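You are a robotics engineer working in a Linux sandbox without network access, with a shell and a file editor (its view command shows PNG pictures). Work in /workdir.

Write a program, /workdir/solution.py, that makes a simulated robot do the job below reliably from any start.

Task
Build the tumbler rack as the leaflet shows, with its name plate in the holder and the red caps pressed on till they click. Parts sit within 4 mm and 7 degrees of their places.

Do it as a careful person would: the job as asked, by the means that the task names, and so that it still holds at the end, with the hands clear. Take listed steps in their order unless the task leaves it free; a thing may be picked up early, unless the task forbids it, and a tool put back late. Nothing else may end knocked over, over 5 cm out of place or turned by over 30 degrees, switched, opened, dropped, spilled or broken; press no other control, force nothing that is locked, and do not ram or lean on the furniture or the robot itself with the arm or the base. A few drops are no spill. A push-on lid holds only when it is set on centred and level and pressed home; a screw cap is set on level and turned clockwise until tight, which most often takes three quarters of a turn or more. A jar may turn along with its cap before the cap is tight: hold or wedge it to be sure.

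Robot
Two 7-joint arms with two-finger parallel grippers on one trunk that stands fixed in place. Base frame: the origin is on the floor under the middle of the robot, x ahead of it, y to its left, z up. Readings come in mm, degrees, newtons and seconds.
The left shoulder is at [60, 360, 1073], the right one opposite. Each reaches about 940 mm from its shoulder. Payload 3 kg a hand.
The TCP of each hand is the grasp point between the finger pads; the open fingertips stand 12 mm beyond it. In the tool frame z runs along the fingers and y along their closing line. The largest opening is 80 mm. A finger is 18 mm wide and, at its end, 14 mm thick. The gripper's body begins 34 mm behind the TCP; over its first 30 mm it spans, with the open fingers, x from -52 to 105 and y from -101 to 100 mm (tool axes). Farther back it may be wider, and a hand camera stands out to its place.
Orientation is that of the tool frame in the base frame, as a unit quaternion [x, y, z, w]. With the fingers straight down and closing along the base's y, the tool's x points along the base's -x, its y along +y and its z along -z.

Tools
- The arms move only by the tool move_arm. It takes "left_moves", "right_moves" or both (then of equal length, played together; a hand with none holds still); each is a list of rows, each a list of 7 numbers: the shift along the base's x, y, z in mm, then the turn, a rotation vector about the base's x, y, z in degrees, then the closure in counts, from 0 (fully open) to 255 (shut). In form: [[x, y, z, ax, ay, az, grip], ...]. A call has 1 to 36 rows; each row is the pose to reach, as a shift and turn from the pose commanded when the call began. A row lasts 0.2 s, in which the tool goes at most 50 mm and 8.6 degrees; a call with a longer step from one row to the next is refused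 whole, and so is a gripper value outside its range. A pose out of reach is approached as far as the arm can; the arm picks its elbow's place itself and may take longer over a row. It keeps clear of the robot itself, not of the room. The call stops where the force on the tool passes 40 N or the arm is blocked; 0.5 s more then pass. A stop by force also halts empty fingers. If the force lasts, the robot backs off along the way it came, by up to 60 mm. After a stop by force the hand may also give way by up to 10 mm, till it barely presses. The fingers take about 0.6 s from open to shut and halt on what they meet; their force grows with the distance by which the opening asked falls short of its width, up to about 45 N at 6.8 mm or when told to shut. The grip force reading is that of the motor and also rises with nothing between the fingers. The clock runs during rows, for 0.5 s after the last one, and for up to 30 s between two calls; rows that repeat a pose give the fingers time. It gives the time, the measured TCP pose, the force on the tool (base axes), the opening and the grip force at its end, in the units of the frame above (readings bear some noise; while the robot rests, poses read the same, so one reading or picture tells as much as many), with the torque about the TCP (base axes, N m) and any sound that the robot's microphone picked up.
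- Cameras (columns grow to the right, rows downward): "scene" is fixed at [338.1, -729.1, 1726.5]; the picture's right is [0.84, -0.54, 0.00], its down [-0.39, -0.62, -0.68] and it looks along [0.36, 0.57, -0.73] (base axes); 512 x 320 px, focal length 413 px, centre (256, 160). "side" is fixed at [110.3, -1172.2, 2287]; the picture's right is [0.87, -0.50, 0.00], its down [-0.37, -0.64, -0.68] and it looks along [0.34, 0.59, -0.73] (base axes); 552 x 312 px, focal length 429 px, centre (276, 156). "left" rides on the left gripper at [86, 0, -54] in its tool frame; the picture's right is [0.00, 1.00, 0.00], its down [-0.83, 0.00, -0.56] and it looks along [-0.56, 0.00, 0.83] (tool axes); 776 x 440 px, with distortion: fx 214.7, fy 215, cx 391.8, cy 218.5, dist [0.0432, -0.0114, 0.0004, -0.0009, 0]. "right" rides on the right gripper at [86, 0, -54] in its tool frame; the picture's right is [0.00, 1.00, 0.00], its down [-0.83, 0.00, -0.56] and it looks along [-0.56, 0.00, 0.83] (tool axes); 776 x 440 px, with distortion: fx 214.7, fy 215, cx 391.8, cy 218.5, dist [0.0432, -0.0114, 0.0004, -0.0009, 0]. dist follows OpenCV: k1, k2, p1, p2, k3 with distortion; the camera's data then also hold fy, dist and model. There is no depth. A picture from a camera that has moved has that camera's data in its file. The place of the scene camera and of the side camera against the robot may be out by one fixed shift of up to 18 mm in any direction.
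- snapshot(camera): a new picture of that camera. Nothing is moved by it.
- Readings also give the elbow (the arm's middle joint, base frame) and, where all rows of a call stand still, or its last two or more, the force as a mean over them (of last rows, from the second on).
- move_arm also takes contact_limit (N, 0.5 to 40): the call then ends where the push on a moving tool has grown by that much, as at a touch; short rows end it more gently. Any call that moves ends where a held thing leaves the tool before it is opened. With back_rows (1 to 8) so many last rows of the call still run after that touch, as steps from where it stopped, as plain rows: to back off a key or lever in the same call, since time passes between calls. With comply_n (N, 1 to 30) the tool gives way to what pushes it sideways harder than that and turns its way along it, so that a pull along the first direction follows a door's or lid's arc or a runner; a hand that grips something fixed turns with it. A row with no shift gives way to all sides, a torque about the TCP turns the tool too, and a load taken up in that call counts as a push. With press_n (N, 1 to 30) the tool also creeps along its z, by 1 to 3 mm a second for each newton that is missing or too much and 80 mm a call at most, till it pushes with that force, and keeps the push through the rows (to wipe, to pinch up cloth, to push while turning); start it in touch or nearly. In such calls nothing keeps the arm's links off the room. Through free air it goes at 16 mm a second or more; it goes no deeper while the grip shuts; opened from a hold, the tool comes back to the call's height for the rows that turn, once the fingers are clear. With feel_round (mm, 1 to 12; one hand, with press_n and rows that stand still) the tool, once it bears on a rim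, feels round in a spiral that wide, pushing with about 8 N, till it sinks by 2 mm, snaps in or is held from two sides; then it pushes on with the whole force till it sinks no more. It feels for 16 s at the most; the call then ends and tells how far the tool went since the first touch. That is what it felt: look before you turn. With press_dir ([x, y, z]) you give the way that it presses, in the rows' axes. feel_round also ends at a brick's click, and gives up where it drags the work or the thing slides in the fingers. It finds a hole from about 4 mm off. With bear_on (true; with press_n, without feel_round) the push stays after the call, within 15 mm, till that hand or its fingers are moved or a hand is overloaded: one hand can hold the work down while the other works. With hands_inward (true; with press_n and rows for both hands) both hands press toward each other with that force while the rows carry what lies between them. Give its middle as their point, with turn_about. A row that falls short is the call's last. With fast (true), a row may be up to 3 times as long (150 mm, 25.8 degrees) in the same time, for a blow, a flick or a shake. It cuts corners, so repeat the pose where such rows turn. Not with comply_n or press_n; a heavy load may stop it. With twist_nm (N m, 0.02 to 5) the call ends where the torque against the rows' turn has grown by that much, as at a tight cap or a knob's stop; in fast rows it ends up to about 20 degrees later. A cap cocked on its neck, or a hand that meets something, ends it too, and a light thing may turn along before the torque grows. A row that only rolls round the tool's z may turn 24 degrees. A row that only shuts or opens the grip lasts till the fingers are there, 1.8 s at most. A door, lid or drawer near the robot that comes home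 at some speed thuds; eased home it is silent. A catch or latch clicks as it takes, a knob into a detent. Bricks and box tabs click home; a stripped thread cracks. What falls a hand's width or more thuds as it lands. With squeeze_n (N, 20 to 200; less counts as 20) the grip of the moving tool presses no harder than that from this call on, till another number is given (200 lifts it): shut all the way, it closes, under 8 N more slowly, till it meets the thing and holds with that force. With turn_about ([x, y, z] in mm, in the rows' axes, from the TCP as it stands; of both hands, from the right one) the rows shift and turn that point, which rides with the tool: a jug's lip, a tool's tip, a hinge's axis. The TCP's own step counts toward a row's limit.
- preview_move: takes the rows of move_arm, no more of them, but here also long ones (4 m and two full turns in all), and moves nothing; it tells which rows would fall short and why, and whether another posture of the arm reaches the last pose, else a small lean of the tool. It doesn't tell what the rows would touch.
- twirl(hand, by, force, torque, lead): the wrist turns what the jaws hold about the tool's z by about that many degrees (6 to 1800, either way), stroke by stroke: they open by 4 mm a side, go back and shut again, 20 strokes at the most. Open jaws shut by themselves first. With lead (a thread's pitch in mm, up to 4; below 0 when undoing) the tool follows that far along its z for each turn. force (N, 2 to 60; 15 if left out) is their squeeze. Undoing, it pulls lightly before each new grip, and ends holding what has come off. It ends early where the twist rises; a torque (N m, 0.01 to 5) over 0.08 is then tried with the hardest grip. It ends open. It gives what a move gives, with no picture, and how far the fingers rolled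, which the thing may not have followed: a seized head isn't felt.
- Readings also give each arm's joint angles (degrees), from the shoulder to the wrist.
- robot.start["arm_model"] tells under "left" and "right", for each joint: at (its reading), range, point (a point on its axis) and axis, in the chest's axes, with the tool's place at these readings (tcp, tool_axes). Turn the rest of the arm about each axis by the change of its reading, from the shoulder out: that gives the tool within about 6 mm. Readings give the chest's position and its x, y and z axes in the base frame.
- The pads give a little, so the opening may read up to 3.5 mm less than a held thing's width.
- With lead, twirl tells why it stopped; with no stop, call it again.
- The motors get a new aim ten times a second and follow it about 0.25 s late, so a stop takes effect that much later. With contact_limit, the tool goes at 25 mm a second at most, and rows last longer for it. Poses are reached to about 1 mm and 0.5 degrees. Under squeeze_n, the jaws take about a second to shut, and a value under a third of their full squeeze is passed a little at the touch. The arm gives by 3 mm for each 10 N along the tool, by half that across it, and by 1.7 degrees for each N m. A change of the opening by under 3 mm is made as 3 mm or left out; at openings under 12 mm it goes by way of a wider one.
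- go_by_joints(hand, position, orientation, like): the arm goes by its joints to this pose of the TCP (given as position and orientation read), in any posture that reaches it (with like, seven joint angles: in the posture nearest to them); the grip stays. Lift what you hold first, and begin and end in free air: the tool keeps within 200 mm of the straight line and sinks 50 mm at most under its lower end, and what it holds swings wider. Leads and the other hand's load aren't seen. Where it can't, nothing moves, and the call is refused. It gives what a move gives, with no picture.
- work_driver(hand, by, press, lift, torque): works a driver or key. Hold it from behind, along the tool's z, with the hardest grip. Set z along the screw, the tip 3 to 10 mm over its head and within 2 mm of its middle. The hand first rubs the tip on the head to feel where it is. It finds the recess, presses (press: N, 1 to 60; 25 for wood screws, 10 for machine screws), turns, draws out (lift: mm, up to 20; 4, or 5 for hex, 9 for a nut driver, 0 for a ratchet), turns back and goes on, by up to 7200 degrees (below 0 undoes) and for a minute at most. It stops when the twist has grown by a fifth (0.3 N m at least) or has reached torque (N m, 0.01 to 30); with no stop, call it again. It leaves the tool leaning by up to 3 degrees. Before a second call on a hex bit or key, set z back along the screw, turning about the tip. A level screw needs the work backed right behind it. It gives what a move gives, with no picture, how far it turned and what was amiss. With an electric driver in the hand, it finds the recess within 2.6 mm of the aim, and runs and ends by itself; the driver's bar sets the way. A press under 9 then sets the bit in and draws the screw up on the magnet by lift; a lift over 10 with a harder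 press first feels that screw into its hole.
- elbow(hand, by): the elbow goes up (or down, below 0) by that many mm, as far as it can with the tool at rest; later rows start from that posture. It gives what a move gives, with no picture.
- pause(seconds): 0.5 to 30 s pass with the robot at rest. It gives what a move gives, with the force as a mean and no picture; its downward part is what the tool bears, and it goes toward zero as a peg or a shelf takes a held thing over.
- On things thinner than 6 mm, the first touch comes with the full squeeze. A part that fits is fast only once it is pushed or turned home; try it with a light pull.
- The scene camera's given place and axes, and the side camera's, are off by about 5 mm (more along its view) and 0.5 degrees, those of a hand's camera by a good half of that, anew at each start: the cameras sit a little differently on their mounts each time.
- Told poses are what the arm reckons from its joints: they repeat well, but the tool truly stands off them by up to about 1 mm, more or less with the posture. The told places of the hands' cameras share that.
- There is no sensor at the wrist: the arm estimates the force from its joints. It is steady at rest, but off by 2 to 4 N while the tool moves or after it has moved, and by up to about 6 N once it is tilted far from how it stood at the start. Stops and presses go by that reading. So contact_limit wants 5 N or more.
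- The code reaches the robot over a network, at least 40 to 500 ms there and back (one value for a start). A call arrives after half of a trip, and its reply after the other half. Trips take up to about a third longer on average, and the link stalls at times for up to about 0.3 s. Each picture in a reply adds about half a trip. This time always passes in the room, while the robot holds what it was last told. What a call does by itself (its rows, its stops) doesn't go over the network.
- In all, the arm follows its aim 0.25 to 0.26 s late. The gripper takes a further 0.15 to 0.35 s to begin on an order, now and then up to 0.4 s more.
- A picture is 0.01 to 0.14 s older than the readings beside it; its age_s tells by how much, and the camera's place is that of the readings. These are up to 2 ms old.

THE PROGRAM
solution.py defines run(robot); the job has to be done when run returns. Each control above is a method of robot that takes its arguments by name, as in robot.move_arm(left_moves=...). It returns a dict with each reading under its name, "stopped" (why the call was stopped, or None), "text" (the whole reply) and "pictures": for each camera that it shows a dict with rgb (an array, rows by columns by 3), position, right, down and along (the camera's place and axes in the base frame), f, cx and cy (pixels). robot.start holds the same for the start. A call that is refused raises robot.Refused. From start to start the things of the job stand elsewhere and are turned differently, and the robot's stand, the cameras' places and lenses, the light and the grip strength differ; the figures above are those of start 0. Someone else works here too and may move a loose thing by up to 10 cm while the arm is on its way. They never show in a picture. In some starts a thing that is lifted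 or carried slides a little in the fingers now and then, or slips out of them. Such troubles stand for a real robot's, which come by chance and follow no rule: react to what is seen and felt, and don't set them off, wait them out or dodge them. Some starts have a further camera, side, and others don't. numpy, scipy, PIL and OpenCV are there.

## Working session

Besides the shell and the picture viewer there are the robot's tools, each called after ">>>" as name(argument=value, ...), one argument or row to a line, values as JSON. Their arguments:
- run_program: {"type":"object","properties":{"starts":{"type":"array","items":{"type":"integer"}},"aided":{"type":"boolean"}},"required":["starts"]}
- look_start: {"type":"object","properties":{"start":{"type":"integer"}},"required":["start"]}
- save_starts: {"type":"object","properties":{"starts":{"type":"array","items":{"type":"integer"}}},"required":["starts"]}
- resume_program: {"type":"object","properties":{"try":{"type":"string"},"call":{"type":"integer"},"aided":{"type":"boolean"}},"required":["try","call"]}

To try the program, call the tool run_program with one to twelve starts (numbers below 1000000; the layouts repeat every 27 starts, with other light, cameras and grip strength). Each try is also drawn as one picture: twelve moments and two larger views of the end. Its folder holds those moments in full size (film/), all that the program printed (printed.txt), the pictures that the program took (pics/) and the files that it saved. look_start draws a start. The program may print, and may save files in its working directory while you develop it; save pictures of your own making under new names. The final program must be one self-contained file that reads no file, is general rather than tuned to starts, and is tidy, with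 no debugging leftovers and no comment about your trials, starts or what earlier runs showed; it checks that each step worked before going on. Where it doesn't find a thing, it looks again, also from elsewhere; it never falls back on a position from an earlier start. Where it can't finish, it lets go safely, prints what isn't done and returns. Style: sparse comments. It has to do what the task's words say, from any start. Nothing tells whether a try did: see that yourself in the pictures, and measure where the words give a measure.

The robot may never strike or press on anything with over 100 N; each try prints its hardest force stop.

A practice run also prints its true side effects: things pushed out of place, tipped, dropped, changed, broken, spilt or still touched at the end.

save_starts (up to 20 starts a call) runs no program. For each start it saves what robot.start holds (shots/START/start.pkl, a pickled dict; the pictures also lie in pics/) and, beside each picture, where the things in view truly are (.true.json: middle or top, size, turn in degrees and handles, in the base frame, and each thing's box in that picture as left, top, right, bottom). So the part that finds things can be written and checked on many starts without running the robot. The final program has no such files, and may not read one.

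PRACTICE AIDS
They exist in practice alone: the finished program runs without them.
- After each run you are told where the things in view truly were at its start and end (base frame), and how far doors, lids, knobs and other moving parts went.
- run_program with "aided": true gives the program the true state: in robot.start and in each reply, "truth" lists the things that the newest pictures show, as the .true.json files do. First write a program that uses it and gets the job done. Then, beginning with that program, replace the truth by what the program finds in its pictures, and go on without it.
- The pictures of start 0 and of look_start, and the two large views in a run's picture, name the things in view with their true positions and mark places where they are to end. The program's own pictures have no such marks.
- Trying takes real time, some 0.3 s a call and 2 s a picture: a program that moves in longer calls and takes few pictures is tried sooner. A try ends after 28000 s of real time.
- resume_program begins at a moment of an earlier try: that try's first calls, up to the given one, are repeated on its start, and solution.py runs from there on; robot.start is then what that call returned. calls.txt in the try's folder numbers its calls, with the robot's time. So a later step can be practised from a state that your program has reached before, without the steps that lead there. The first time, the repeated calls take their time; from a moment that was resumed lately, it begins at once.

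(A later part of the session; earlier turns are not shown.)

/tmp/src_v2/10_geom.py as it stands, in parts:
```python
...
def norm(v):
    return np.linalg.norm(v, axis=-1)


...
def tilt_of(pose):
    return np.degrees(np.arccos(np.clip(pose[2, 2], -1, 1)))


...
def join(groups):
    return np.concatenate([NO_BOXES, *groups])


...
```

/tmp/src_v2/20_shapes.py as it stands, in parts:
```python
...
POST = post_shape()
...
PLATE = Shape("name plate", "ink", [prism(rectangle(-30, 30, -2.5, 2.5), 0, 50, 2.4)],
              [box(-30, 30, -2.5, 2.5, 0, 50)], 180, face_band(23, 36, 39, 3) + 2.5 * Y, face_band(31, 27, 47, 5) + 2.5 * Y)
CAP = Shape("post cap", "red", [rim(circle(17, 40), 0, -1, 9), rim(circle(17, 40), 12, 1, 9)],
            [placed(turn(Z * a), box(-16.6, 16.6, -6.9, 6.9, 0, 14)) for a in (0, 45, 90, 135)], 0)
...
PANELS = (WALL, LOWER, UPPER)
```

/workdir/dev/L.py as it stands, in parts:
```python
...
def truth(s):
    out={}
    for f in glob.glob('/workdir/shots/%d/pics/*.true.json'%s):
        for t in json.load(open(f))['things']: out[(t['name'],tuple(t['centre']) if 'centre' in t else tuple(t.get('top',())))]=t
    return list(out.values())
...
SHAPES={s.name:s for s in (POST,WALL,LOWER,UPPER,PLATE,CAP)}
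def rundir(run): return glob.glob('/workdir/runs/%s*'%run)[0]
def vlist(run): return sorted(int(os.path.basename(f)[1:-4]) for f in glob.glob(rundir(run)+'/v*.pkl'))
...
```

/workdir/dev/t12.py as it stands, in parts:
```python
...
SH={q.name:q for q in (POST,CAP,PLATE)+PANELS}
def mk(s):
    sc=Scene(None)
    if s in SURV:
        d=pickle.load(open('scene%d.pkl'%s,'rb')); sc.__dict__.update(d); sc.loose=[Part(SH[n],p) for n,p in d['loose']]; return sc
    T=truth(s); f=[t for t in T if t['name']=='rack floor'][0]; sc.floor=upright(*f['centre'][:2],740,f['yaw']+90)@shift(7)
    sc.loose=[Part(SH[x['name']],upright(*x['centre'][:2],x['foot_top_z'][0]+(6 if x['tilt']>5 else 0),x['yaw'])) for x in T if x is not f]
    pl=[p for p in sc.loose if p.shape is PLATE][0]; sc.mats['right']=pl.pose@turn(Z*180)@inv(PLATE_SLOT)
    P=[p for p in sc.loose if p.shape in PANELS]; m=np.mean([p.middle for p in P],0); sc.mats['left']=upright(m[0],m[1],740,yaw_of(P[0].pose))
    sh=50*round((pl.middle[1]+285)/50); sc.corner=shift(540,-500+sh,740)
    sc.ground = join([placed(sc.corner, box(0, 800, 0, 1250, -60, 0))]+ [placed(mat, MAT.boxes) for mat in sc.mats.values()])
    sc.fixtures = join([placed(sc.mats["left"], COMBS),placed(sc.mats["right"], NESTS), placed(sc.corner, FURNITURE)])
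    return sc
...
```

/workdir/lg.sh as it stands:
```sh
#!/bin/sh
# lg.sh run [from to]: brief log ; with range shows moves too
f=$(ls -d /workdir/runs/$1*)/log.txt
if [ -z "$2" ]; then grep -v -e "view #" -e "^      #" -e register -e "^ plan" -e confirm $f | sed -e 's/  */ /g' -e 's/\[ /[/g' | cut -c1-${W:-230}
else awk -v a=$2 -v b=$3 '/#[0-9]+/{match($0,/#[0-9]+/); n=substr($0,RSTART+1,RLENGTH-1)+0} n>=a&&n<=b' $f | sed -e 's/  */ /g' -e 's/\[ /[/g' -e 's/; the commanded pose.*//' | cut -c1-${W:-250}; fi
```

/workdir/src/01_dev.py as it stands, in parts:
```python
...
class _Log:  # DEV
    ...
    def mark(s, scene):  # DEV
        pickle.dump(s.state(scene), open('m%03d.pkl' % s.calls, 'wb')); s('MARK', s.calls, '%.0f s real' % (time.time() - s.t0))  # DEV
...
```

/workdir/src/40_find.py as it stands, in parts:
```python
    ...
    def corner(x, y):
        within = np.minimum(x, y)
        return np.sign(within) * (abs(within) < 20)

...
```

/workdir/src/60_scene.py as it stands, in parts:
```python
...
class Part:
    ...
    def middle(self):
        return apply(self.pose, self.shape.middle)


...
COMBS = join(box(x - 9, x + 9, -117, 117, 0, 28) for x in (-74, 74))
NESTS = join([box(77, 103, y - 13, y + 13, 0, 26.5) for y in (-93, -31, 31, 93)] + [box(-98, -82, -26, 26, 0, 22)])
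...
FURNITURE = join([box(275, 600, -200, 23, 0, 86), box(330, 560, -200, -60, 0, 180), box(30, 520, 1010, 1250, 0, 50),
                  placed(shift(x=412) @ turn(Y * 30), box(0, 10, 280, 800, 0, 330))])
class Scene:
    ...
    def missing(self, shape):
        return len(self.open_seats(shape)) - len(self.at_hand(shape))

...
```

>>> run_program(
  starts=[1,2,3,5,6,7,8,10,12,14,20,22],
)

```text
start 1: the program ran to its end; ended at 14 s after 12 calls; force stops 0; side effects: none; picture: runs/020_start1/film.png
truly, at the start (base frame, mm): rack floor middle [777.0, 3.0, 752.0], turned -91.0 degrees; corner post middle [813.0, -328.0, 801.0], turned 75.0 degrees; corner post middle [791.0, -441.0, 793.0], turned -58.0 degrees; corner post middle [904.0, -313.0, 801.0], turned -91.0 degrees; corner post middle [810.0, -247.0, 801.0], turned -83.0 degrees; rack wall middle [775.0, 443.0, 788.0], turned 0.0 degrees; rack wall middle [775.0, 412.0, 788.0], turned 0.0 degrees; rack wall middle [775.0, 381.0, 788.0], turned 0.0 degrees; rack wall middle [775.0, 350.0, 788.0], turned 0.0 degrees; lower divider middle [775.0, 319.0, 787.0], turned 0.0 degrees; upper divider middle [775.0, 257.0, 787.0], turned 0.0 degrees; lower divider middle [775.0, 288.0, 787.0], turned 0.0 degrees; upper divider middle [775.0, 226.0, 787.0], turned 0.0 degrees; name plate middle [685.0, -285.0, 773.0], turned -90.0 degrees; post cap middle [829.0, -185.0, 755.0], turned -63.0 degrees; post cap middle [920.0, -391.0, 755.0], turned -43.0 degrees
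truly, at the end (base frame, mm): rack floor middle [777.0, 3.0, 752.0], turned -91.0 degrees; corner post middle [813.0, -328.0, 801.0], turned 75.0 degrees; corner post middle [791.0, -441.0, 793.0], turned -58.0 degrees; corner post middle [904.0, -313.0, 801.0], turned -91.0 degrees; corner post middle [810.0, -247.0, 801.0], turned -83.0 degrees; rack wall middle [775.0, 443.0, 788.0], turned 0.0 degrees; rack wall middle [775.0, 412.0, 788.0], turned 0.0 degrees; rack wall middle [775.0, 381.0, 788.0], turned 0.0 degrees; rack wall middle [775.0, 350.0, 788.0], turned 0.0 degrees; lower divider middle [775.0, 319.0, 787.0], turned 0.0 degrees; upper divider middle [775.0, 257.0, 787.0], turned 0.0 degrees; lower divider middle [775.0, 288.0, 787.0], turned 0.0 degrees; upper divider middle [775.0, 226.0, 787.0], turned 0.0 degrees; name plate middle [685.0, -285.0, 773.0], turned -90.0 degrees; post cap middle [829.0, -185.0, 755.0], turned -63.0 degrees; post cap middle [920.0, -391.0, 755.0], turned -43.0 degrees

start 2: the program ran to its end; ended at 11 s after 12 calls; force stops 0; side effects: none; picture: runs/020_start2/film.png
truly, at the start (base frame, mm): rack floor middle [776.0, 39.0, 752.0], turned -92.0 degrees; corner post middle [865.0, -192.0, 803.0], turned -90.0 degrees; corner post middle [943.0, -341.0, 793.0], turned 19.0 degrees; corner post middle [936.0, -420.0, 793.0], turned -22.0 degrees; corner post middle [790.0, -445.0, 793.0], turned -80.0 degrees; rack wall middle [793.0, 451.0, 788.0], turned -5.0 degrees; rack wall middle [790.0, 420.0, 788.0], turned -5.0 degrees; rack wall middle [787.0, 389.0, 788.0], turned -5.0 degrees; rack wall middle [785.0, 358.0, 788.0], turned -5.0 degrees; lower divider middle [782.0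, 327.0, 787.0], turned -5.0 degrees; upper divider middle [777.0, 265.0, 787.0], turned -5.0 degrees; lower divider middle [779.0, 296.0, 787.0], turned -5.0 degrees; upper divider middle [774.0, 234.0, 787.0], turned -5.0 degrees; name plate middle [685.0, -285.0, 773.0], turned -90.0 degrees; post cap middle [762.0, -194.0, 755.0], turned 39.0 degrees; post cap middle [830.0, -289.0, 755.0], turned 33.0 degrees
truly, at the end (base frame, mm): rack floor middle [776.0, 39.0, 752.0], turned -92.0 degrees; corner post middle [865.0, -192.0, 803.0], turned -90.0 degrees; corner post middle [943.0, -341.0, 793.0], turned 19.0 degrees; corner post middle [936.0, -420.0, 793.0], turned -22.0 degrees; corner post middle [790.0, -445.0, 793.0], turned -80.0 degrees; rack wall middle [793.0, 451.0, 788.0], turned -5.0 degrees; rack wall middle [790.0, 420.0, 788.0], turned -5.0 degrees; rack wall middle [787.0, 389.0, 788.0], turned -5.0 degrees; rack wall middle [785.0, 358.0, 788.0], turned -5.0 degrees; lower divider middle [782.0, 327.0, 787.0], turned -5.0 degrees; upper divider middle [777.0, 265.0, 787.0], turned -5.0 degrees; lower divider middle [779.0, 296.0, 787.0], turned -5.0 degrees; upper divider middle [774.0, 234.0, 787.0], turned -5.0 degrees; name plate middle [685.0, -285.0, 773.0], turned -90.0 degrees; post cap middle [762.0, -194.0, 755.0], turned 39.0 degrees; post cap middle [830.0, -289.0, 755.0], turned 33.0 degrees

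start 3: the program ran to its end; ended at 11 s after 12 calls; force stops 0; side effects: none; picture: runs/020_start3/film.png
truly, at the start (base frame, mm): rack floor middle [775.0, 25.0, 752.0], turned -90.0 degrees; corner post middle [865.0, -192.0, 803.0], turned -90.0 degrees; corner post middle [943.0, -305.0, 793.0], turned -52.0 degrees; corner post middle [770.0, -314.0, 801.0], turned -63.0 degrees; corner post middle [920.0, -398.0, 801.0], turned 148.0 degrees; rack wall middle [768.0, 451.0, 788.0], turned 0.0 degrees; rack wall middle [768.0, 420.0, 788.0], turned 0.0 degrees; rack wall middle [768.0, 389.0, 788.0], turned 0.0 degrees; rack wall middle [768.0, 358.0, 788.0], turned 0.0 degrees; lower divider middle [768.0, 327.0, 787.0], turned 0.0 degrees; upper divider middle [768.0, 265.0, 787.0], turned 0.0 degrees; lower divider middle [768.0, 296.0, 787.0], turned 0.0 degrees; upper divider middle [768.0, 234.0, 787.0], turned 0.0 degrees; name plate middle [685.0, -285.0, 773.0], turned -90.0 degrees; post cap middle [804.0, -194.0, 755.0], turned -4.0 degrees; post cap middle [824.0, -265.0, 755.0], turned -98.0 degrees
truly, at the end (base frame, mm): rack floor middle [775.0, 25.0, 752.0], turned -90.0 degrees; corner post middle [865.0, -192.0, 803.0], turned -90.0 degrees; corner post middle [943.0, -305.0, 793.0], turned -52.0 degrees; corner post middle [770.0, -314.0, 801.0], turned -63.0 degrees; corner post middle [920.0, -398.0, 801.0], turned 148.0 degrees; rack wall middle [768.0, 451.0, 788.0], turned 0.0 degrees; rack wall middle [768.0, 420.0, 788.0], turned 0.0 degrees; rack wall middle [768.0, 389.0, 788.0], turned 0.0 degrees; rack wall middle [768.0, 358.0, 788.0], turned 0.0 degrees; lower divider middle [768.0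, 327.0, 787.0], turned 0.0 degrees; upper divider middle [768.0, 265.0, 787.0], turned 0.0 degrees; lower divider middle [768.0, 296.0, 787.0], turned 0.0 degrees; upper divider middle [768.0, 234.0, 787.0], turned 0.0 degrees; name plate middle [685.0, -285.0, 773.0], turned -90.0 degrees; post cap middle [804.0, -194.0, 755.0], turned -4.0 degrees; post cap middle [824.0, -265.0, 755.0], turned -98.0 degrees

start 5: the program ran to its end; ended at 12 s after 12 calls; force stops 0; side effects: none; picture: runs/020_start5/film.png
truly, at the start (base frame, mm): rack floor middle [775.0, -25.0, 752.0], turned -90.0 degrees; corner post middle [826.0, -220.0, 801.0], turned -4.0 degrees; corner post middle [816.0, -479.0, 793.0], turned -59.0 degrees; corner post middle [955.0, -463.0, 793.0], turned 86.0 degrees; corner post middle [773.0, -426.0, 801.0], turned -92.0 degrees; rack wall middle [779.0, 402.0, 788.0], turned 1.0 degrees; rack wall middle [779.0, 371.0, 788.0], turned 1.0 degrees; rack wall middle [780.0, 340.0, 788.0], turned 1.0 degrees; rack wall middle [781.0, 309.0, 788.0], turned 1.0 degrees; lower divider middle [781.0, 278.0, 787.0], turned 1.0 degrees; upper divider middle [782.0, 216.0, 787.0], turned 1.0 degrees; lower divider middle [782.0, 247.0, 787.0], turned 1.0 degrees; upper divider middle [783.0, 185.0, 787.0], turned 1.0 degrees; name plate middle [685.0, -335.0, 773.0], turned -90.0 degrees; post cap middle [824.0, -281.0, 755.0], turned 85.0 degrees; post cap middle [774.0, -369.0, 755.0], turned 159.0 degrees
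truly, at the end (base frame, mm): rack floor middle [775.0, -25.0, 752.0], turned -90.0 degrees; corner post middle [826.0, -220.0, 801.0], turned -4.0 degrees; corner post middle [816.0, -479.0, 793.0], turned -59.0 degrees; corner post middle [955.0, -463.0, 793.0], turned 86.0 degrees; corner post middle [773.0, -426.0, 801.0], turned -92.0 degrees; rack wall middle [779.0, 402.0, 788.0], turned 1.0 degrees; rack wall middle [779.0, 371.0, 788.0], turned 1.0 degrees; rack wall middle [780.0, 340.0, 788.0], turned 1.0 degrees; rack wall middle [781.0, 309.0, 788.0], turned 1.0 degrees; lower divider middle [781.0, 278.0, 787.0], turned 1.0 degrees; upper divider middle [782.0, 216.0, 787.0], turned 1.0 degrees; lower divider middle [782.0, 247.0, 787.0], turned 1.0 degrees; upper divider middle [783.0, 185.0, 787.0], turned 1.0 degrees; name plate middle [685.0, -335.0, 773.0], turned -90.0 degrees; post cap middle [824.0, -281.0, 755.0], turned 85.0 degrees; post cap middle [774.0, -369.0, 755.0], turned 159.0 degrees

start 6: the program ran to its end; ended at 10 s after 12 calls; force stops 0; side effects: none; picture: runs/020_start6/film.png
truly, at the start (base frame, mm): rack floor middle [775.0, -24.0, 752.0], turned -90.0 degrees; corner post middle [938.0, -360.0, 793.0], turned -175.0 degrees; corner post middle [762.0, -296.0, 801.0], turned 136.0 degrees; corner post middle [768.0, -380.0, 801.0], turned -115.0 degrees; corner post middle [947.0, -477.0, 793.0], turned 33.0 degrees; rack wall middle [775.0, 393.0, 788.0], turned 0.0 degrees; rack wall middle [775.0, 362.0, 788.0], turned 0.0 degrees; rack wall middle [775.0, 331.0, 788.0], turned 0.0 degrees; rack wall middle [775.0, 300.0, 788.0], turned 0.0 degrees; lower divider middle [775.0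, 269.0, 787.0], turned 0.0 degrees; upper divider middle [775.0, 207.0, 787.0], turned 0.0 degrees; lower divider middle [775.0, 238.0, 787.0], turned 0.0 degrees; upper divider middle [775.0, 176.0, 787.0], turned 0.0 degrees; name plate middle [685.0, -335.0, 773.0], turned -90.0 degrees; post cap middle [796.0, -225.0, 755.0], turned -159.0 degrees; post cap middle [814.0, -454.0, 755.0], turned 50.0 degrees
truly, at the end (base frame, mm): rack floor middle [775.0, -24.0, 752.0], turned -90.0 degrees; corner post middle [938.0, -360.0, 793.0], turned -175.0 degrees; corner post middle [762.0, -296.0, 801.0], turned 136.0 degrees; corner post middle [768.0, -380.0, 801.0], turned -115.0 degrees; corner post middle [947.0, -477.0, 793.0], turned 33.0 degrees; rack wall middle [775.0, 393.0, 788.0], turned 0.0 degrees; rack wall middle [775.0, 362.0, 788.0], turned 0.0 degrees; rack wall middle [775.0, 331.0, 788.0], turned 0.0 degrees; rack wall middle [775.0, 300.0, 788.0], turned 0.0 degrees; lower divider middle [775.0, 269.0, 787.0], turned 0.0 degrees; upper divider middle [775.0, 207.0, 787.0], turned 0.0 degrees; lower divider middle [775.0, 238.0, 787.0], turned 0.0 degrees; upper divider middle [775.0, 176.0, 787.0], turned 0.0 degrees; name plate middle [685.0, -335.0, 773.0], turned -90.0 degrees; post cap middle [796.0, -225.0, 755.0], turned -159.0 degrees; post cap middle [814.0, -454.0, 755.0], turned 50.0 degrees

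start 7: the program ran to its end; ended at 11 s after 12 calls; force stops 0; side effects: none; picture: runs/020_start7/film.png
truly, at the start (base frame, mm): rack floor middle [775.0, 25.0, 752.0], turned -90.0 degrees; corner post middle [859.0, -189.0, 803.0], turned -89.0 degrees; corner post middle [960.0, -307.0, 793.0], turned 101.0 degrees; corner post middle [826.0, -356.0, 801.0], turned 104.0 degrees; corner post middle [905.0, -393.0, 801.0], turned 162.0 degrees; rack wall middle [777.0, 457.0, 788.0], turned -3.0 degrees; rack wall middle [775.0, 426.0, 788.0], turned -3.0 degrees; rack wall middle [774.0, 395.0, 788.0], turned -3.0 degrees; rack wall middle [772.0, 364.0, 788.0], turned -3.0 degrees; lower divider middle [771.0, 333.0, 787.0], turned -3.0 degrees; upper divider middle [768.0, 271.0, 787.0], turned -3.0 degrees; lower divider middle [769.0, 302.0, 787.0], turned -3.0 degrees; upper divider middle [766.0, 240.0, 787.0], turned -3.0 degrees; name plate middle [681.0, -285.0, 773.0], turned -89.0 degrees; post cap middle [803.0, -162.0, 755.0], turned 147.0 degrees; post cap middle [770.0, -252.0, 755.0], turned -89.0 degrees
truly, at the end (base frame, mm): rack floor middle [775.0, 25.0, 752.0], turned -90.0 degrees; corner post middle [859.0, -189.0, 803.0], turned -89.0 degrees; corner post middle [960.0, -307.0, 793.0], turned 101.0 degrees; corner post middle [826.0, -356.0, 801.0], turned 104.0 degrees; corner post middle [905.0, -393.0, 801.0], turned 162.0 degrees; rack wall middle [777.0, 457.0, 788.0], turned -3.0 degrees; rack wall middle [775.0, 426.0, 788.0], turned -3.0 degrees; rack wall middle [774.0, 395.0, 788.0], turned -3.0 degrees; rack wall middle [772.0, 364.0, 788.0], turned -3.0 degrees; lower divider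 middle [771.0, 333.0, 787.0], turned -3.0 degrees; upper divider middle [768.0, 271.0, 787.0], turned -3.0 degrees; lower divider middle [769.0, 302.0, 787.0], turned -3.0 degrees; upper divider middle [766.0, 240.0, 787.0], turned -3.0 degrees; name plate middle [681.0, -285.0, 773.0], turned -89.0 degrees; post cap middle [803.0, -162.0, 755.0], turned 147.0 degrees; post cap middle [770.0, -252.0, 755.0], turned -89.0 degrees

start 8: the program ran to its end; ended at 15 s after 12 calls; force stops 0; side effects: none; picture: runs/020_start8/film.png
truly, at the start (base frame, mm): rack floor middle [775.0, -41.0, 752.0], turned -86.0 degrees; corner post middle [865.0, -242.0, 803.0], turned -90.0 degrees; corner post middle [907.0, -494.0, 793.0], turned 97.0 degrees; corner post middle [820.0, -421.0, 801.0], turned -90.0 degrees; corner post middle [784.0, -482.0, 793.0], turned -115.0 degrees; rack wall middle [765.0, 409.0, 788.0], turned 0.0 degrees; rack wall middle [765.0, 378.0, 788.0], turned 0.0 degrees; rack wall middle [765.0, 347.0, 788.0], turned 0.0 degrees; rack wall middle [765.0, 316.0, 788.0], turned 0.0 degrees; lower divider middle [765.0, 285.0, 787.0], turned 0.0 degrees; upper divider middle [764.0, 223.0, 787.0], turned 0.0 degrees; lower divider middle [765.0, 254.0, 787.0], turned 0.0 degrees; upper divider middle [764.0, 192.0, 787.0], turned 0.0 degrees; name plate middle [685.0, -335.0, 773.0], turned -90.0 degrees; post cap middle [775.0, -242.0, 755.0], turned -90.0 degrees; post cap middle [775.0, -304.0, 755.0], turned -90.0 degrees
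truly, at the end (base frame, mm): rack floor middle [775.0, -41.0, 752.0], turned -86.0 degrees; corner post middle [865.0, -242.0, 803.0], turned -90.0 degrees; corner post middle [907.0, -494.0, 793.0], turned 97.0 degrees; corner post middle [820.0, -421.0, 801.0], turned -90.0 degrees; corner post middle [784.0, -482.0, 793.0], turned -115.0 degrees; rack wall middle [765.0, 409.0, 788.0], turned 0.0 degrees; rack wall middle [765.0, 378.0, 788.0], turned 0.0 degrees; rack wall middle [765.0, 347.0, 788.0], turned 0.0 degrees; rack wall middle [765.0, 316.0, 788.0], turned 0.0 degrees; lower divider middle [765.0, 285.0, 787.0], turned 0.0 degrees; upper divider middle [764.0, 223.0, 787.0], turned 0.0 degrees; lower divider middle [765.0, 254.0, 787.0], turned 0.0 degrees; upper divider middle [764.0, 192.0, 787.0], turned 0.0 degrees; name plate middle [685.0, -335.0, 773.0], turned -90.0 degrees; post cap middle [775.0, -242.0, 755.0], turned -90.0 degrees; post cap middle [775.0, -304.0, 755.0], turned -90.0 degrees

start 10: the program ran to its end; ended at 14 s after 12 calls; force stops 0; side effects: none; picture: runs/020_start10/film.png
truly, at the start (base frame, mm): rack floor middle [771.0, -8.0, 752.0], turned -97.0 degrees; corner post middle [791.0, -264.0, 801.0], turned -74.0 degrees; corner post middle [788.0, -433.0, 801.0], turned 22.0 degrees; corner post middle [873.0, -480.0, 793.0], turned 17.0 degrees; corner post middle [865.0, -428.0, 803.0], turned -90.0 degrees; rack wall middle [775.0, 409.0, 788.0], turned -3.0 degrees; rack wall middle [774.0, 378.0, 788.0], turned -3.0 degrees; rack wall middle [772.0, 347.0, 788.0], turned -3.0 degrees; rack wall middle [771.0, 316.0, 788.0], turned -3.0 degrees; lower divider middle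 [769.0, 285.0, 787.0], turned -3.0 degrees; upper divider middle [767.0, 223.0, 787.0], turned -3.0 degrees; lower divider middle [768.0, 254.0, 787.0], turned -3.0 degrees; upper divider middle [765.0, 192.0, 787.0], turned -3.0 degrees; name plate middle [685.0, -335.0, 773.0], turned -90.0 degrees; post cap middle [765.0, -211.0, 755.0], turned -75.0 degrees; post cap middle [763.0, -316.0, 755.0], turned -69.0 degrees
truly, at the end (base frame, mm): rack floor middle [771.0, -8.0, 752.0], turned -97.0 degrees; corner post middle [791.0, -264.0, 801.0], turned -74.0 degrees; corner post middle [788.0, -433.0, 801.0], turned 22.0 degrees; corner post middle [873.0, -480.0, 793.0], turned 17.0 degrees; corner post middle [865.0, -428.0, 803.0], turned -90.0 degrees; rack wall middle [775.0, 409.0, 788.0], turned -3.0 degrees; rack wall middle [774.0, 378.0, 788.0], turned -3.0 degrees; rack wall middle [772.0, 347.0, 788.0], turned -3.0 degrees; rack wall middle [771.0, 316.0, 788.0], turned -3.0 degrees; lower divider middle [769.0, 285.0, 787.0], turned -3.0 degrees; upper divider middle [767.0, 223.0, 787.0], turned -3.0 degrees; lower divider middle [768.0, 254.0, 787.0], turned -3.0 degrees; upper divider middle [765.0, 192.0, 787.0], turned -3.0 degrees; name plate middle [685.0, -335.0, 773.0], turned -90.0 degrees; post cap middle [765.0, -211.0, 755.0], turned -75.0 degrees; post cap middle [763.0, -316.0, 755.0], turned -69.0 degrees

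start 12: the program ran to its end; ended at 11 s after 12 calls; force stops 0; side effects: none; picture: runs/020_start12/film.png
truly, at the start (base frame, mm): rack floor middle [771.0, 72.0, 752.0], turned -81.0 degrees; corner post middle [811.0, -155.0, 801.0], turned 129.0 degrees; corner post middle [838.0, -387.0, 793.0], turned -51.0 degrees; corner post middle [766.0, -397.0, 793.0], turned -61.0 degrees; corner post middle [824.0, -296.0, 801.0], turned 41.0 degrees; rack wall middle [769.0, 505.0, 788.0], turned 0.0 degrees; rack wall middle [769.0, 474.0, 788.0], turned 0.0 degrees; rack wall middle [769.0, 443.0, 788.0], turned 0.0 degrees; rack wall middle [769.0, 412.0, 788.0], turned 0.0 degrees; lower divider middle [769.0, 381.0, 787.0], turned 0.0 degrees; upper divider middle [769.0, 319.0, 787.0], turned 0.0 degrees; lower divider middle [769.0, 350.0, 787.0], turned 0.0 degrees; upper divider middle [769.0, 288.0, 787.0], turned 0.0 degrees; name plate middle [685.0, -235.0, 773.0], turned -90.0 degrees; post cap middle [922.0, -266.0, 755.0], turned -92.0 degrees; post cap middle [762.0, -251.0, 755.0], turned 177.0 degrees
truly, at the end (base frame, mm): rack floor middle [771.0, 72.0, 752.0], turned -81.0 degrees; corner post middle [811.0, -155.0, 801.0], turned 129.0 degrees; corner post middle [838.0, -387.0, 793.0], turned -51.0 degrees; corner post middle [766.0, -397.0, 793.0], turned -61.0 degrees; corner post middle [824.0, -296.0, 801.0], turned 41.0 degrees; rack wall middle [769.0, 505.0, 788.0], turned 0.0 degrees; rack wall middle [769.0, 474.0, 788.0], turned 0.0 degrees; rack wall middle [769.0, 443.0, 788.0], turned 0.0 degrees; rack wall middle [769.0, 412.0, 788.0], turned 0.0 degrees; lower divider middle [769.0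, 381.0, 787.0], turned 0.0 degrees; upper divider middle [769.0, 319.0, 787.0], turned 0.0 degrees; lower divider middle [769.0, 350.0, 787.0], turned 0.0 degrees; upper divider middle [769.0, 288.0, 787.0], turned 0.0 degrees; name plate middle [685.0, -235.0, 773.0], turned -90.0 degrees; post cap middle [922.0, -266.0, 755.0], turned -92.0 degrees; post cap middle [762.0, -251.0, 755.0], turned 177.0 degrees

start 14: the program ran to its end; ended at 14 s after 12 calls; force stops 0; side effects: none; picture: runs/020_start14/film.png
truly, at the start (base frame, mm): rack floor middle [773.0, 45.0, 752.0], turned -84.0 degrees; corner post middle [781.0, -187.0, 801.0], turned -163.0 degrees; corner post middle [941.0, -399.0, 793.0], turned -123.0 degrees; corner post middle [845.0, -443.0, 793.0], turned 96.0 degrees; corner post middle [940.0, -304.0, 793.0], turned 95.0 degrees; rack wall middle [765.0, 456.0, 788.0], turned -1.0 degrees; rack wall middle [764.0, 425.0, 788.0], turned -1.0 degrees; rack wall middle [764.0, 394.0, 788.0], turned -1.0 degrees; rack wall middle [763.0, 363.0, 788.0], turned -1.0 degrees; lower divider middle [763.0, 332.0, 787.0], turned -1.0 degrees; upper divider middle [762.0, 270.0, 787.0], turned -1.0 degrees; lower divider middle [762.0, 301.0, 787.0], turned -1.0 degrees; upper divider middle [761.0, 239.0, 787.0], turned -1.0 degrees; name plate middle [685.0, -285.0, 773.0], turned -90.0 degrees; post cap middle [768.0, -445.0, 747.0], turned 10.0 degrees; post cap middle [815.0, -265.0, 755.0], turned -175.0 degrees
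truly, at the end (base frame, mm): rack floor middle [773.0, 45.0, 752.0], turned -84.0 degrees; corner post middle [781.0, -187.0, 801.0], turned -163.0 degrees; corner post middle [941.0, -399.0, 793.0], turned -123.0 degrees; corner post middle [845.0, -443.0, 793.0], turned 96.0 degrees; corner post middle [940.0, -304.0, 793.0], turned 95.0 degrees; rack wall middle [765.0, 456.0, 788.0], turned -1.0 degrees; rack wall middle [764.0, 425.0, 788.0], turned -1.0 degrees; rack wall middle [764.0, 394.0, 788.0], turned -1.0 degrees; rack wall middle [763.0, 363.0, 788.0], turned -1.0 degrees; lower divider middle [763.0, 332.0, 787.0], turned -1.0 degrees; upper divider middle [762.0, 270.0, 787.0], turned -1.0 degrees; lower divider middle [762.0, 301.0, 787.0], turned -1.0 degrees; upper divider middle [761.0, 239.0, 787.0], turned -1.0 degrees; name plate middle [685.0, -285.0, 773.0], turned -90.0 degrees; post cap middle [768.0, -445.0, 747.0], turned 10.0 degrees; post cap middle [815.0, -265.0, 755.0], turned -175.0 degrees

start 20: the program ran to its end; ended at 10 s after 12 calls; force stops 0; side effects: none; picture: runs/020_start20/film.png
truly, at the start (base frame, mm): rack floor middle [786.0, 82.0, 752.0], turned -90.0 degrees; corner post middle [865.0, -142.0, 803.0], turned -90.0 degrees; corner post middle [865.0, -204.0, 803.0], turned -90.0 degrees; corner post middle [941.0, -278.0, 793.0], turned -78.0 degrees; corner post middle [825.0, -375.0, 793.0], turned -77.0 degrees; rack wall middle [775.0, 493.0, 788.0], turned 0.0 degrees; rack wall middle [775.0, 462.0, 788.0], turned 0.0 degrees; rack wall middle [775.0, 431.0, 788.0], turned 0.0 degrees; rack wall middle [775.0, 400.0, 788.0], turned 0.0 degrees; lower divider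 middle [775.0, 369.0, 787.0], turned 0.0 degrees; upper divider middle [775.0, 307.0, 787.0], turned 0.0 degrees; lower divider middle [775.0, 338.0, 787.0], turned 0.0 degrees; upper divider middle [775.0, 276.0, 787.0], turned 0.0 degrees; name plate middle [685.0, -235.0, 773.0], turned -90.0 degrees; post cap middle [786.0, -127.0, 755.0], turned -8.0 degrees; post cap middle [775.0, -204.0, 755.0], turned -90.0 degrees
truly, at the end (base frame, mm): rack floor middle [786.0, 82.0, 752.0], turned -90.0 degrees; corner post middle [865.0, -142.0, 803.0], turned -90.0 degrees; corner post middle [865.0, -204.0, 803.0], turned -90.0 degrees; corner post middle [941.0, -278.0, 793.0], turned -78.0 degrees; corner post middle [825.0, -375.0, 793.0], turned -77.0 degrees; rack wall middle [775.0, 493.0, 788.0], turned 0.0 degrees; rack wall middle [775.0, 462.0, 788.0], turned 0.0 degrees; rack wall middle [775.0, 431.0, 788.0], turned 0.0 degrees; rack wall middle [775.0, 400.0, 788.0], turned 0.0 degrees; lower divider middle [775.0, 369.0, 787.0], turned 0.0 degrees; upper divider middle [775.0, 307.0, 787.0], turned 0.0 degrees; lower divider middle [775.0, 338.0, 787.0], turned 0.0 degrees; upper divider middle [775.0, 276.0, 787.0], turned 0.0 degrees; name plate middle [685.0, -235.0, 773.0], turned -90.0 degrees; post cap middle [786.0, -127.0, 755.0], turned -8.0 degrees; post cap middle [775.0, -204.0, 755.0], turned -90.0 degrees

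start 22: the program ran to its end; ended at 15 s after 12 calls; force stops 0; side effects: none; picture: runs/020_start22/film.png
truly, at the start (base frame, mm): rack floor middle [723.0, -38.0, 752.0], turned -93.0 degrees; corner post middle [865.0, -242.0, 803.0], turned -90.0 degrees; corner post middle [865.0, -304.0, 803.0], turned -90.0 degrees; corner post middle [944.0, -462.0, 793.0], turned -64.0 degrees; corner post middle [947.0, -359.0, 793.0], turned 141.0 degrees; rack wall middle [766.0, 398.0, 788.0], turned 3.0 degrees; rack wall middle [768.0, 367.0, 788.0], turned 3.0 degrees; rack wall middle [770.0, 336.0, 788.0], turned 3.0 degrees; rack wall middle [771.0, 305.0, 788.0], turned 3.0 degrees; lower divider middle [773.0, 274.0, 787.0], turned 3.0 degrees; upper divider middle [776.0, 212.0, 787.0], turned 3.0 degrees; lower divider middle [775.0, 243.0, 787.0], turned 3.0 degrees; upper divider middle [778.0, 181.0, 787.0], turned 3.0 degrees; name plate middle [685.0, -335.0, 773.0], turned -90.0 degrees; post cap middle [771.0, -254.0, 755.0], turned 87.0 degrees; post cap middle [791.0, -489.0, 747.0], turned 92.0 degrees
truly, at the end (base frame, mm): rack floor middle [723.0, -38.0, 752.0], turned -93.0 degrees; corner post middle [865.0, -242.0, 803.0], turned -90.0 degrees; corner post middle [865.0, -304.0, 803.0], turned -90.0 degrees; corner post middle [944.0, -462.0, 793.0], turned -64.0 degrees; corner post middle [947.0, -359.0, 793.0], turned 141.0 degrees; rack wall middle [766.0, 398.0, 788.0], turned 3.0 degrees; rack wall middle [768.0, 367.0, 788.0], turned 3.0 degrees; rack wall middle [770.0, 336.0, 788.0], turned 3.0 degrees; rack wall middle [771.0, 305.0, 788.0], turned 3.0 degrees; lower divider middle [773.0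, 274.0, 787.0], turned 3.0 degrees; upper divider middle [776.0, 212.0, 787.0], turned 3.0 degrees; lower divider middle [775.0, 243.0, 787.0], turned 3.0 degrees; upper divider middle [778.0, 181.0, 787.0], turned 3.0 degrees; name plate middle [685.0, -335.0, 773.0], turned -90.0 degrees; post cap middle [771.0, -254.0, 755.0], turned 87.0 degrees; post cap middle [791.0, -489.0, 747.0], turned 92.0 degrees
```

```bash
cd /workdir/dev; grep -h -e " not" -e SETBACK ../runs/020_*/log.txt | cut -c1-150; python3 - <<'E'
s=open('t12.py').read()
i=s.index("    T=truth(s)"); j=s.index("def why")
s=s[:i]+'''    if s==15: return mark('011_start15',min(int(os.path.basename(f)[1:4]) for f in glob.glob(rundir('011_start15')+'/m*.pkl'))) if 0 else refresh(mark('009_start15',12))
    if glob.glob('/workdir/runs/020_start%d/'%s): return refresh(mark('020_start%d/'%s,12))
'''+s[i:j]+s[j:]
s=s.replace("def mk(s):","def refresh(sc):\n    sc.fixtures = join(map(placed, (sc.mats['left'], sc.mats['right'], sc.corner), (COMBS, NESTS, FURNITURE))); return sc\ndef mk(s):")
s=s.replace("for n,p in d['loose']]; return sc","for n,p in d['loose']]; return refresh(sc)")
s=s.replace("    if s==15: return mark('011_start15',min(int(os.path.basename(f)[1:4]) for f in glob.glob(rundir('011_start15')+'/m*.pkl'))) if 0 else refresh(mark('009_start15',12))\n","    if s==15: return refresh(mark('009_start15',12))\n")
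open('t12.py','w').write(s)
E
ls ../runs/009_start15/m* ../runs/008_start26/ | head -20
cat > t27.py <<'E'
from t12 import *
for s in [1, 2, 3, 5, 6, 7, 8, 10, 12, 14, 20, 22]:
    sc=mk(s); T=truth(s)
    print(s, sc.corner[:2,3].round(), [sc.missing(x) for x in (PLATE,POST,*PANELS,CAP)], [tuple(p.middle[:2].round().astype(int))+(round(tilt_of(p.pose)),) for p in sc.loose if p.shape is CAP], np.array([min([norm(p.middle-x['centre']) for p in sc.loose if p.shape.name==x['name']],default=99) for x in T if x['name']!='rack floor']).round(0).astype(int))
E
python3 t27.py | sed 's/np.int64//g'
```

```text
../runs/009_start15/m011.pkl
../runs/009_start15/m032.pkl
../runs/009_start15/m038.pkl
../runs/009_start15/m042.pkl
../runs/009_start15/m046.pkl
../runs/009_start15/m058.pkl
../runs/009_start15/m070.pkl
../runs/009_start15/m082.pkl
../runs/009_start15/m099.pkl
../runs/009_start15/m111.pkl
../runs/009_start15/m123.pkl
../runs/009_start15/m135.pkl
../runs/009_start15/m147.pkl
../runs/009_start15/m159.pkl
../runs/009_start15/m171.pkl
../runs/009_start15/m183.pkl
../runs/009_start15/m195.pkl
../runs/009_start15/m207.pkl
../runs/009_start15/m226.pkl
../runs/009_start15/m240.pklTraceback (most recent call last):
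  File "/workdir/dev/t27.py", line 3, in <module>
    sc=mk(s); T=truth(s)
  File "/workdir/dev/t12.py", line 10, in mk
    if glob.glob('/workdir/runs/020_start%d/'%s): return refresh(mark('020_start%d/'%s,12))
                                                                 ~~~~^^^^^^^^^^^^^^^^^^^^^
  File "/workdir/dev/L.py", line 56, in mark
    def mark(run,n): return mkscene(pickle.load(open(rundir(run)+'/m%03d.pkl'%n,'rb')))
                                                ~~~~^^^^^^^^^^^^^^^^^^^^^^^^^^^^^^^^^
NotADirectoryError: [Errno 20] Not a directory: '/workdir/runs/020_start1/v005.pkl/m012.pkl'
```

```bash
cd /workdir/dev && sed -i "s#def rundir(run): return glob.glob('/workdir/runs/%s\*'%run)\[0\]#def rundir(run): return sorted(glob.glob('/workdir/runs/%s*'%run))[0]#" L.py && sed -i "s#mark('020_start%d/'%s,12)#mark('020_start%d'%s,12)#; s#mark('009_start15',12)#mark('009_start15',11)#" t12.py && sed -i 's#f=$(ls -d /workdir/runs/$1\*)/log.txt#f=$(ls -d /workdir/runs/$1* | head -1)/log.txt#' ../lg.sh && python3 t27.py | sed 's/np.int64//g'; export OMP_NUM_THREADS=1 OPENBLAS_NUM_THREADS=1; (python3 t12.py 1 2 3 5 6 7 > /tmp/a.txt & sleep 1; python3 t12.py 8 10 12 14 20 22 15 > /tmp/b.txt; wait); cat /tmp/a.txt /tmp/b.txt
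```

```text
1 [ 542. -499.] [0, 0, 0, 0, 0, 0] [((829), (-185), 0), ((822), (-381), 0), ((864), (-439), 0), ((920), (-391), 0)] [1 1 1 1 1 1 1 1 1 1 1 1 1 0 1]
2 [ 542. -498.] [0, 0, 0, 0, 0, 0] [((762), (-195), 0), ((830), (-290), 0), ((844), (-415), 0), ((775), (-379), 0)] [1 1 1 1 1 1 0 1 0 0 0 0 1 1 1]
3 [ 544. -497.] [0, 0, 0, 0, 0, 0] [((804), (-194), 0), ((824), (-265), 0), ((808), (-377), 0), ((808), (-438), 0)] [0 1 1 1 1 1 1 1 0 0 0 0 0 1 1]
5 [ 544. -548.] [0, 0, 0, 0, 0, 0] [((824), (-281), 0), ((774), (-369), 0), ((761), (-487), 0), ((941), (-378), 11)] [1 1 1 1 0 1 0 0 1 1 1 1 1 1 1]
6 [ 546. -547.] [0, 0, 0, 0, 0, 0] [((796), (-225), 0), ((833), (-308), 0), ((814), (-454), 0), ((919), (-420), 0)] [0 1 0 0 1 0 0 0 0 0 0 1 0 0 0]
7 [ 542. -497.] [0, 0, 0, 0, 0, 0] [((771), (-314), 0), ((803), (-162), 0), ((793), (-408), 0), ((770), (-252), 0)] [1 1 1 1 1 1 1 1 1 1 1 1 0 1 1]
8 [ 546. -547.] [0, 0, 0, 0, 0, 0] [((829), (-341), 0), ((775), (-304), 0), ((775), (-242), 0), ((918), (-404), 0)] [1 1 1 1 0 1 1 1 1 1 1 1 1 0 0]
10 [ 546. -547.] [0, 0, 0, 0, 0, 0] [((764), (-317), 0), ((766), (-212), 0), ((777), (-492), 0), ((937), (-424), 15)] [1 1 1 1 1 1 1 1 1 1 1 1 1 1 1]
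12 [ 542. -448.] [0, 0, 0, 0, 0, 0] [((762), (-251), 0), ((922), (-266), 0), ((873), (-173), 0), ((923), (-377), 17)] [1 1 1 1 1 1 0 0 0 0 0 0 0 0 0]
14 [ 540. -498.] [0, 0, 0, 0, 0, 0] [((815), (-266), 0), ((775), (-379), 0), ((863), (-348), 0), ((768), (-446), 0)] [1 1 1 1 1 1 1 1 1 1 1 1 1 1 1]
20 [ 542. -450.] [0, 0, 0, 0, 0, 0] [((775), (-204), 0), ((786), (-127), 0), ((807), (-254), 0), ((930), (-331), 19)] [0 0 1 1 1 1 1 1 1 1 1 1 1 0 0]
22 [ 544. -546.] [0, 0, 0, 0, 0, 0] [((796), (-316), 0), ((771), (-254), 0), ((853), (-469), 26), ((791), (-489), 0)] [0 0 0 0 0 0 0 1 1 1 0 0 0 1 0]
Still running in the background as job /tmp/bash_jobs.1000/8a326bac78ca (pid 4678).
```

```bash
cat /tmp/a.txt /tmp/b.txt; kill -- -$(cat /tmp/bash_jobs.1000/8a326bac78ca/pid)
```

```text
[2408, 1824, 392, 1558, 1488, 1488] 1.218310832977295
1 [696.   0.] 0 4s | r0:1 | r50:6 r10:2 r0:1 r20:2 | l10@60:10 l0@18:5 l0:4 l0:1 | l0:4 l0:4 | l0:4 l0:1 | r-45:7 r0:5 r-20:7 r-35:10
2 [696.   0.] 0 5s | r0:1 | r50:5 r10:2 r50:7 r40:4 | l10@60:10 l0@18:5 l0:4 l0:1 | l0:4 l0:1 | l0:4 l0:1 | r-40:7 r10:3 r0:3 r10:5
3 [698.   0.] 0 7s | r0:3 | r50:5 r10:2 r30:5 r50:4 | l10@60:11 l10:5 l0:4 l0:1 | l0:4 l0:1 | l0:4 l0:1 | r-40:8 r10:3 r0:2 r-20:4
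     why clear 5.0 reach 0 pitch -45 open 44 [ 0.56 -0.   -0.83] []
     why clear 3.3 reach 0 pitch -45 open 52 [ 0.56 -0.   -0.83] []
5 [698.   0.] 0 8s | r0:1 | r50:5 r10:2 r0:1 r50:7 | l10@60:11 l10:5 l0:4 l0:1 | l0:4 l0:4 | l0:4 l0:1 | r-40:7 r10:3 r0:2 FAIL[array([ 941., -378.,  752.])]
6 [700.   0.] 0 7s | r0:3 | r50:6 r10:2 r40:3 r40:11 | l20@60:11 l10:5 l0:4 l0:1 | l0:4 l0:1 | l0:4 l0:1 | r-45:7 r10:3 r0:3 r28:6
7 [696.   0.] 0 7s | r0:1 | r50:5 r20:2 r30:3 r50:5 | l10@60:10 l0@18:5 l0:1 l0:4 | l0:4 l0:4 | l0:4 l0:1 | r-45:7 r10:2 r0:2 r28:5
[2408, 1824, 392, 1558, 1488, 1488] 1.3224337100982666
8 [700.   0.] 0 8s | r0:1 | r50:5 r10:2 r0:1 r40:16 | l20@60:11 l0@18:5 l0:4 l0:1 | l0:4 l0:4 | l0:4 l0:1 | r-45:7 r10:3 r0:2 r28:5
     why clear 1.6 reach 4 pitch -52 open 44 [ 0.6  -0.13 -0.79] []
     why clear -0.0 reach 4 pitch -52 open 52 [ 0.6  -0.13 -0.79] [(10, 5)]
10 [700.   0.] 0 8s | r0:1 | r50:5 r10:2 r20:5 r30:4 | l20@60:11 l0@18:5 l0:4 l0:1 | l0:4 l0:4 | l0:4 l0:1 | r-45:7 r10:3 r0:2 FAIL[array([ 937., -424.,  753.])]
```

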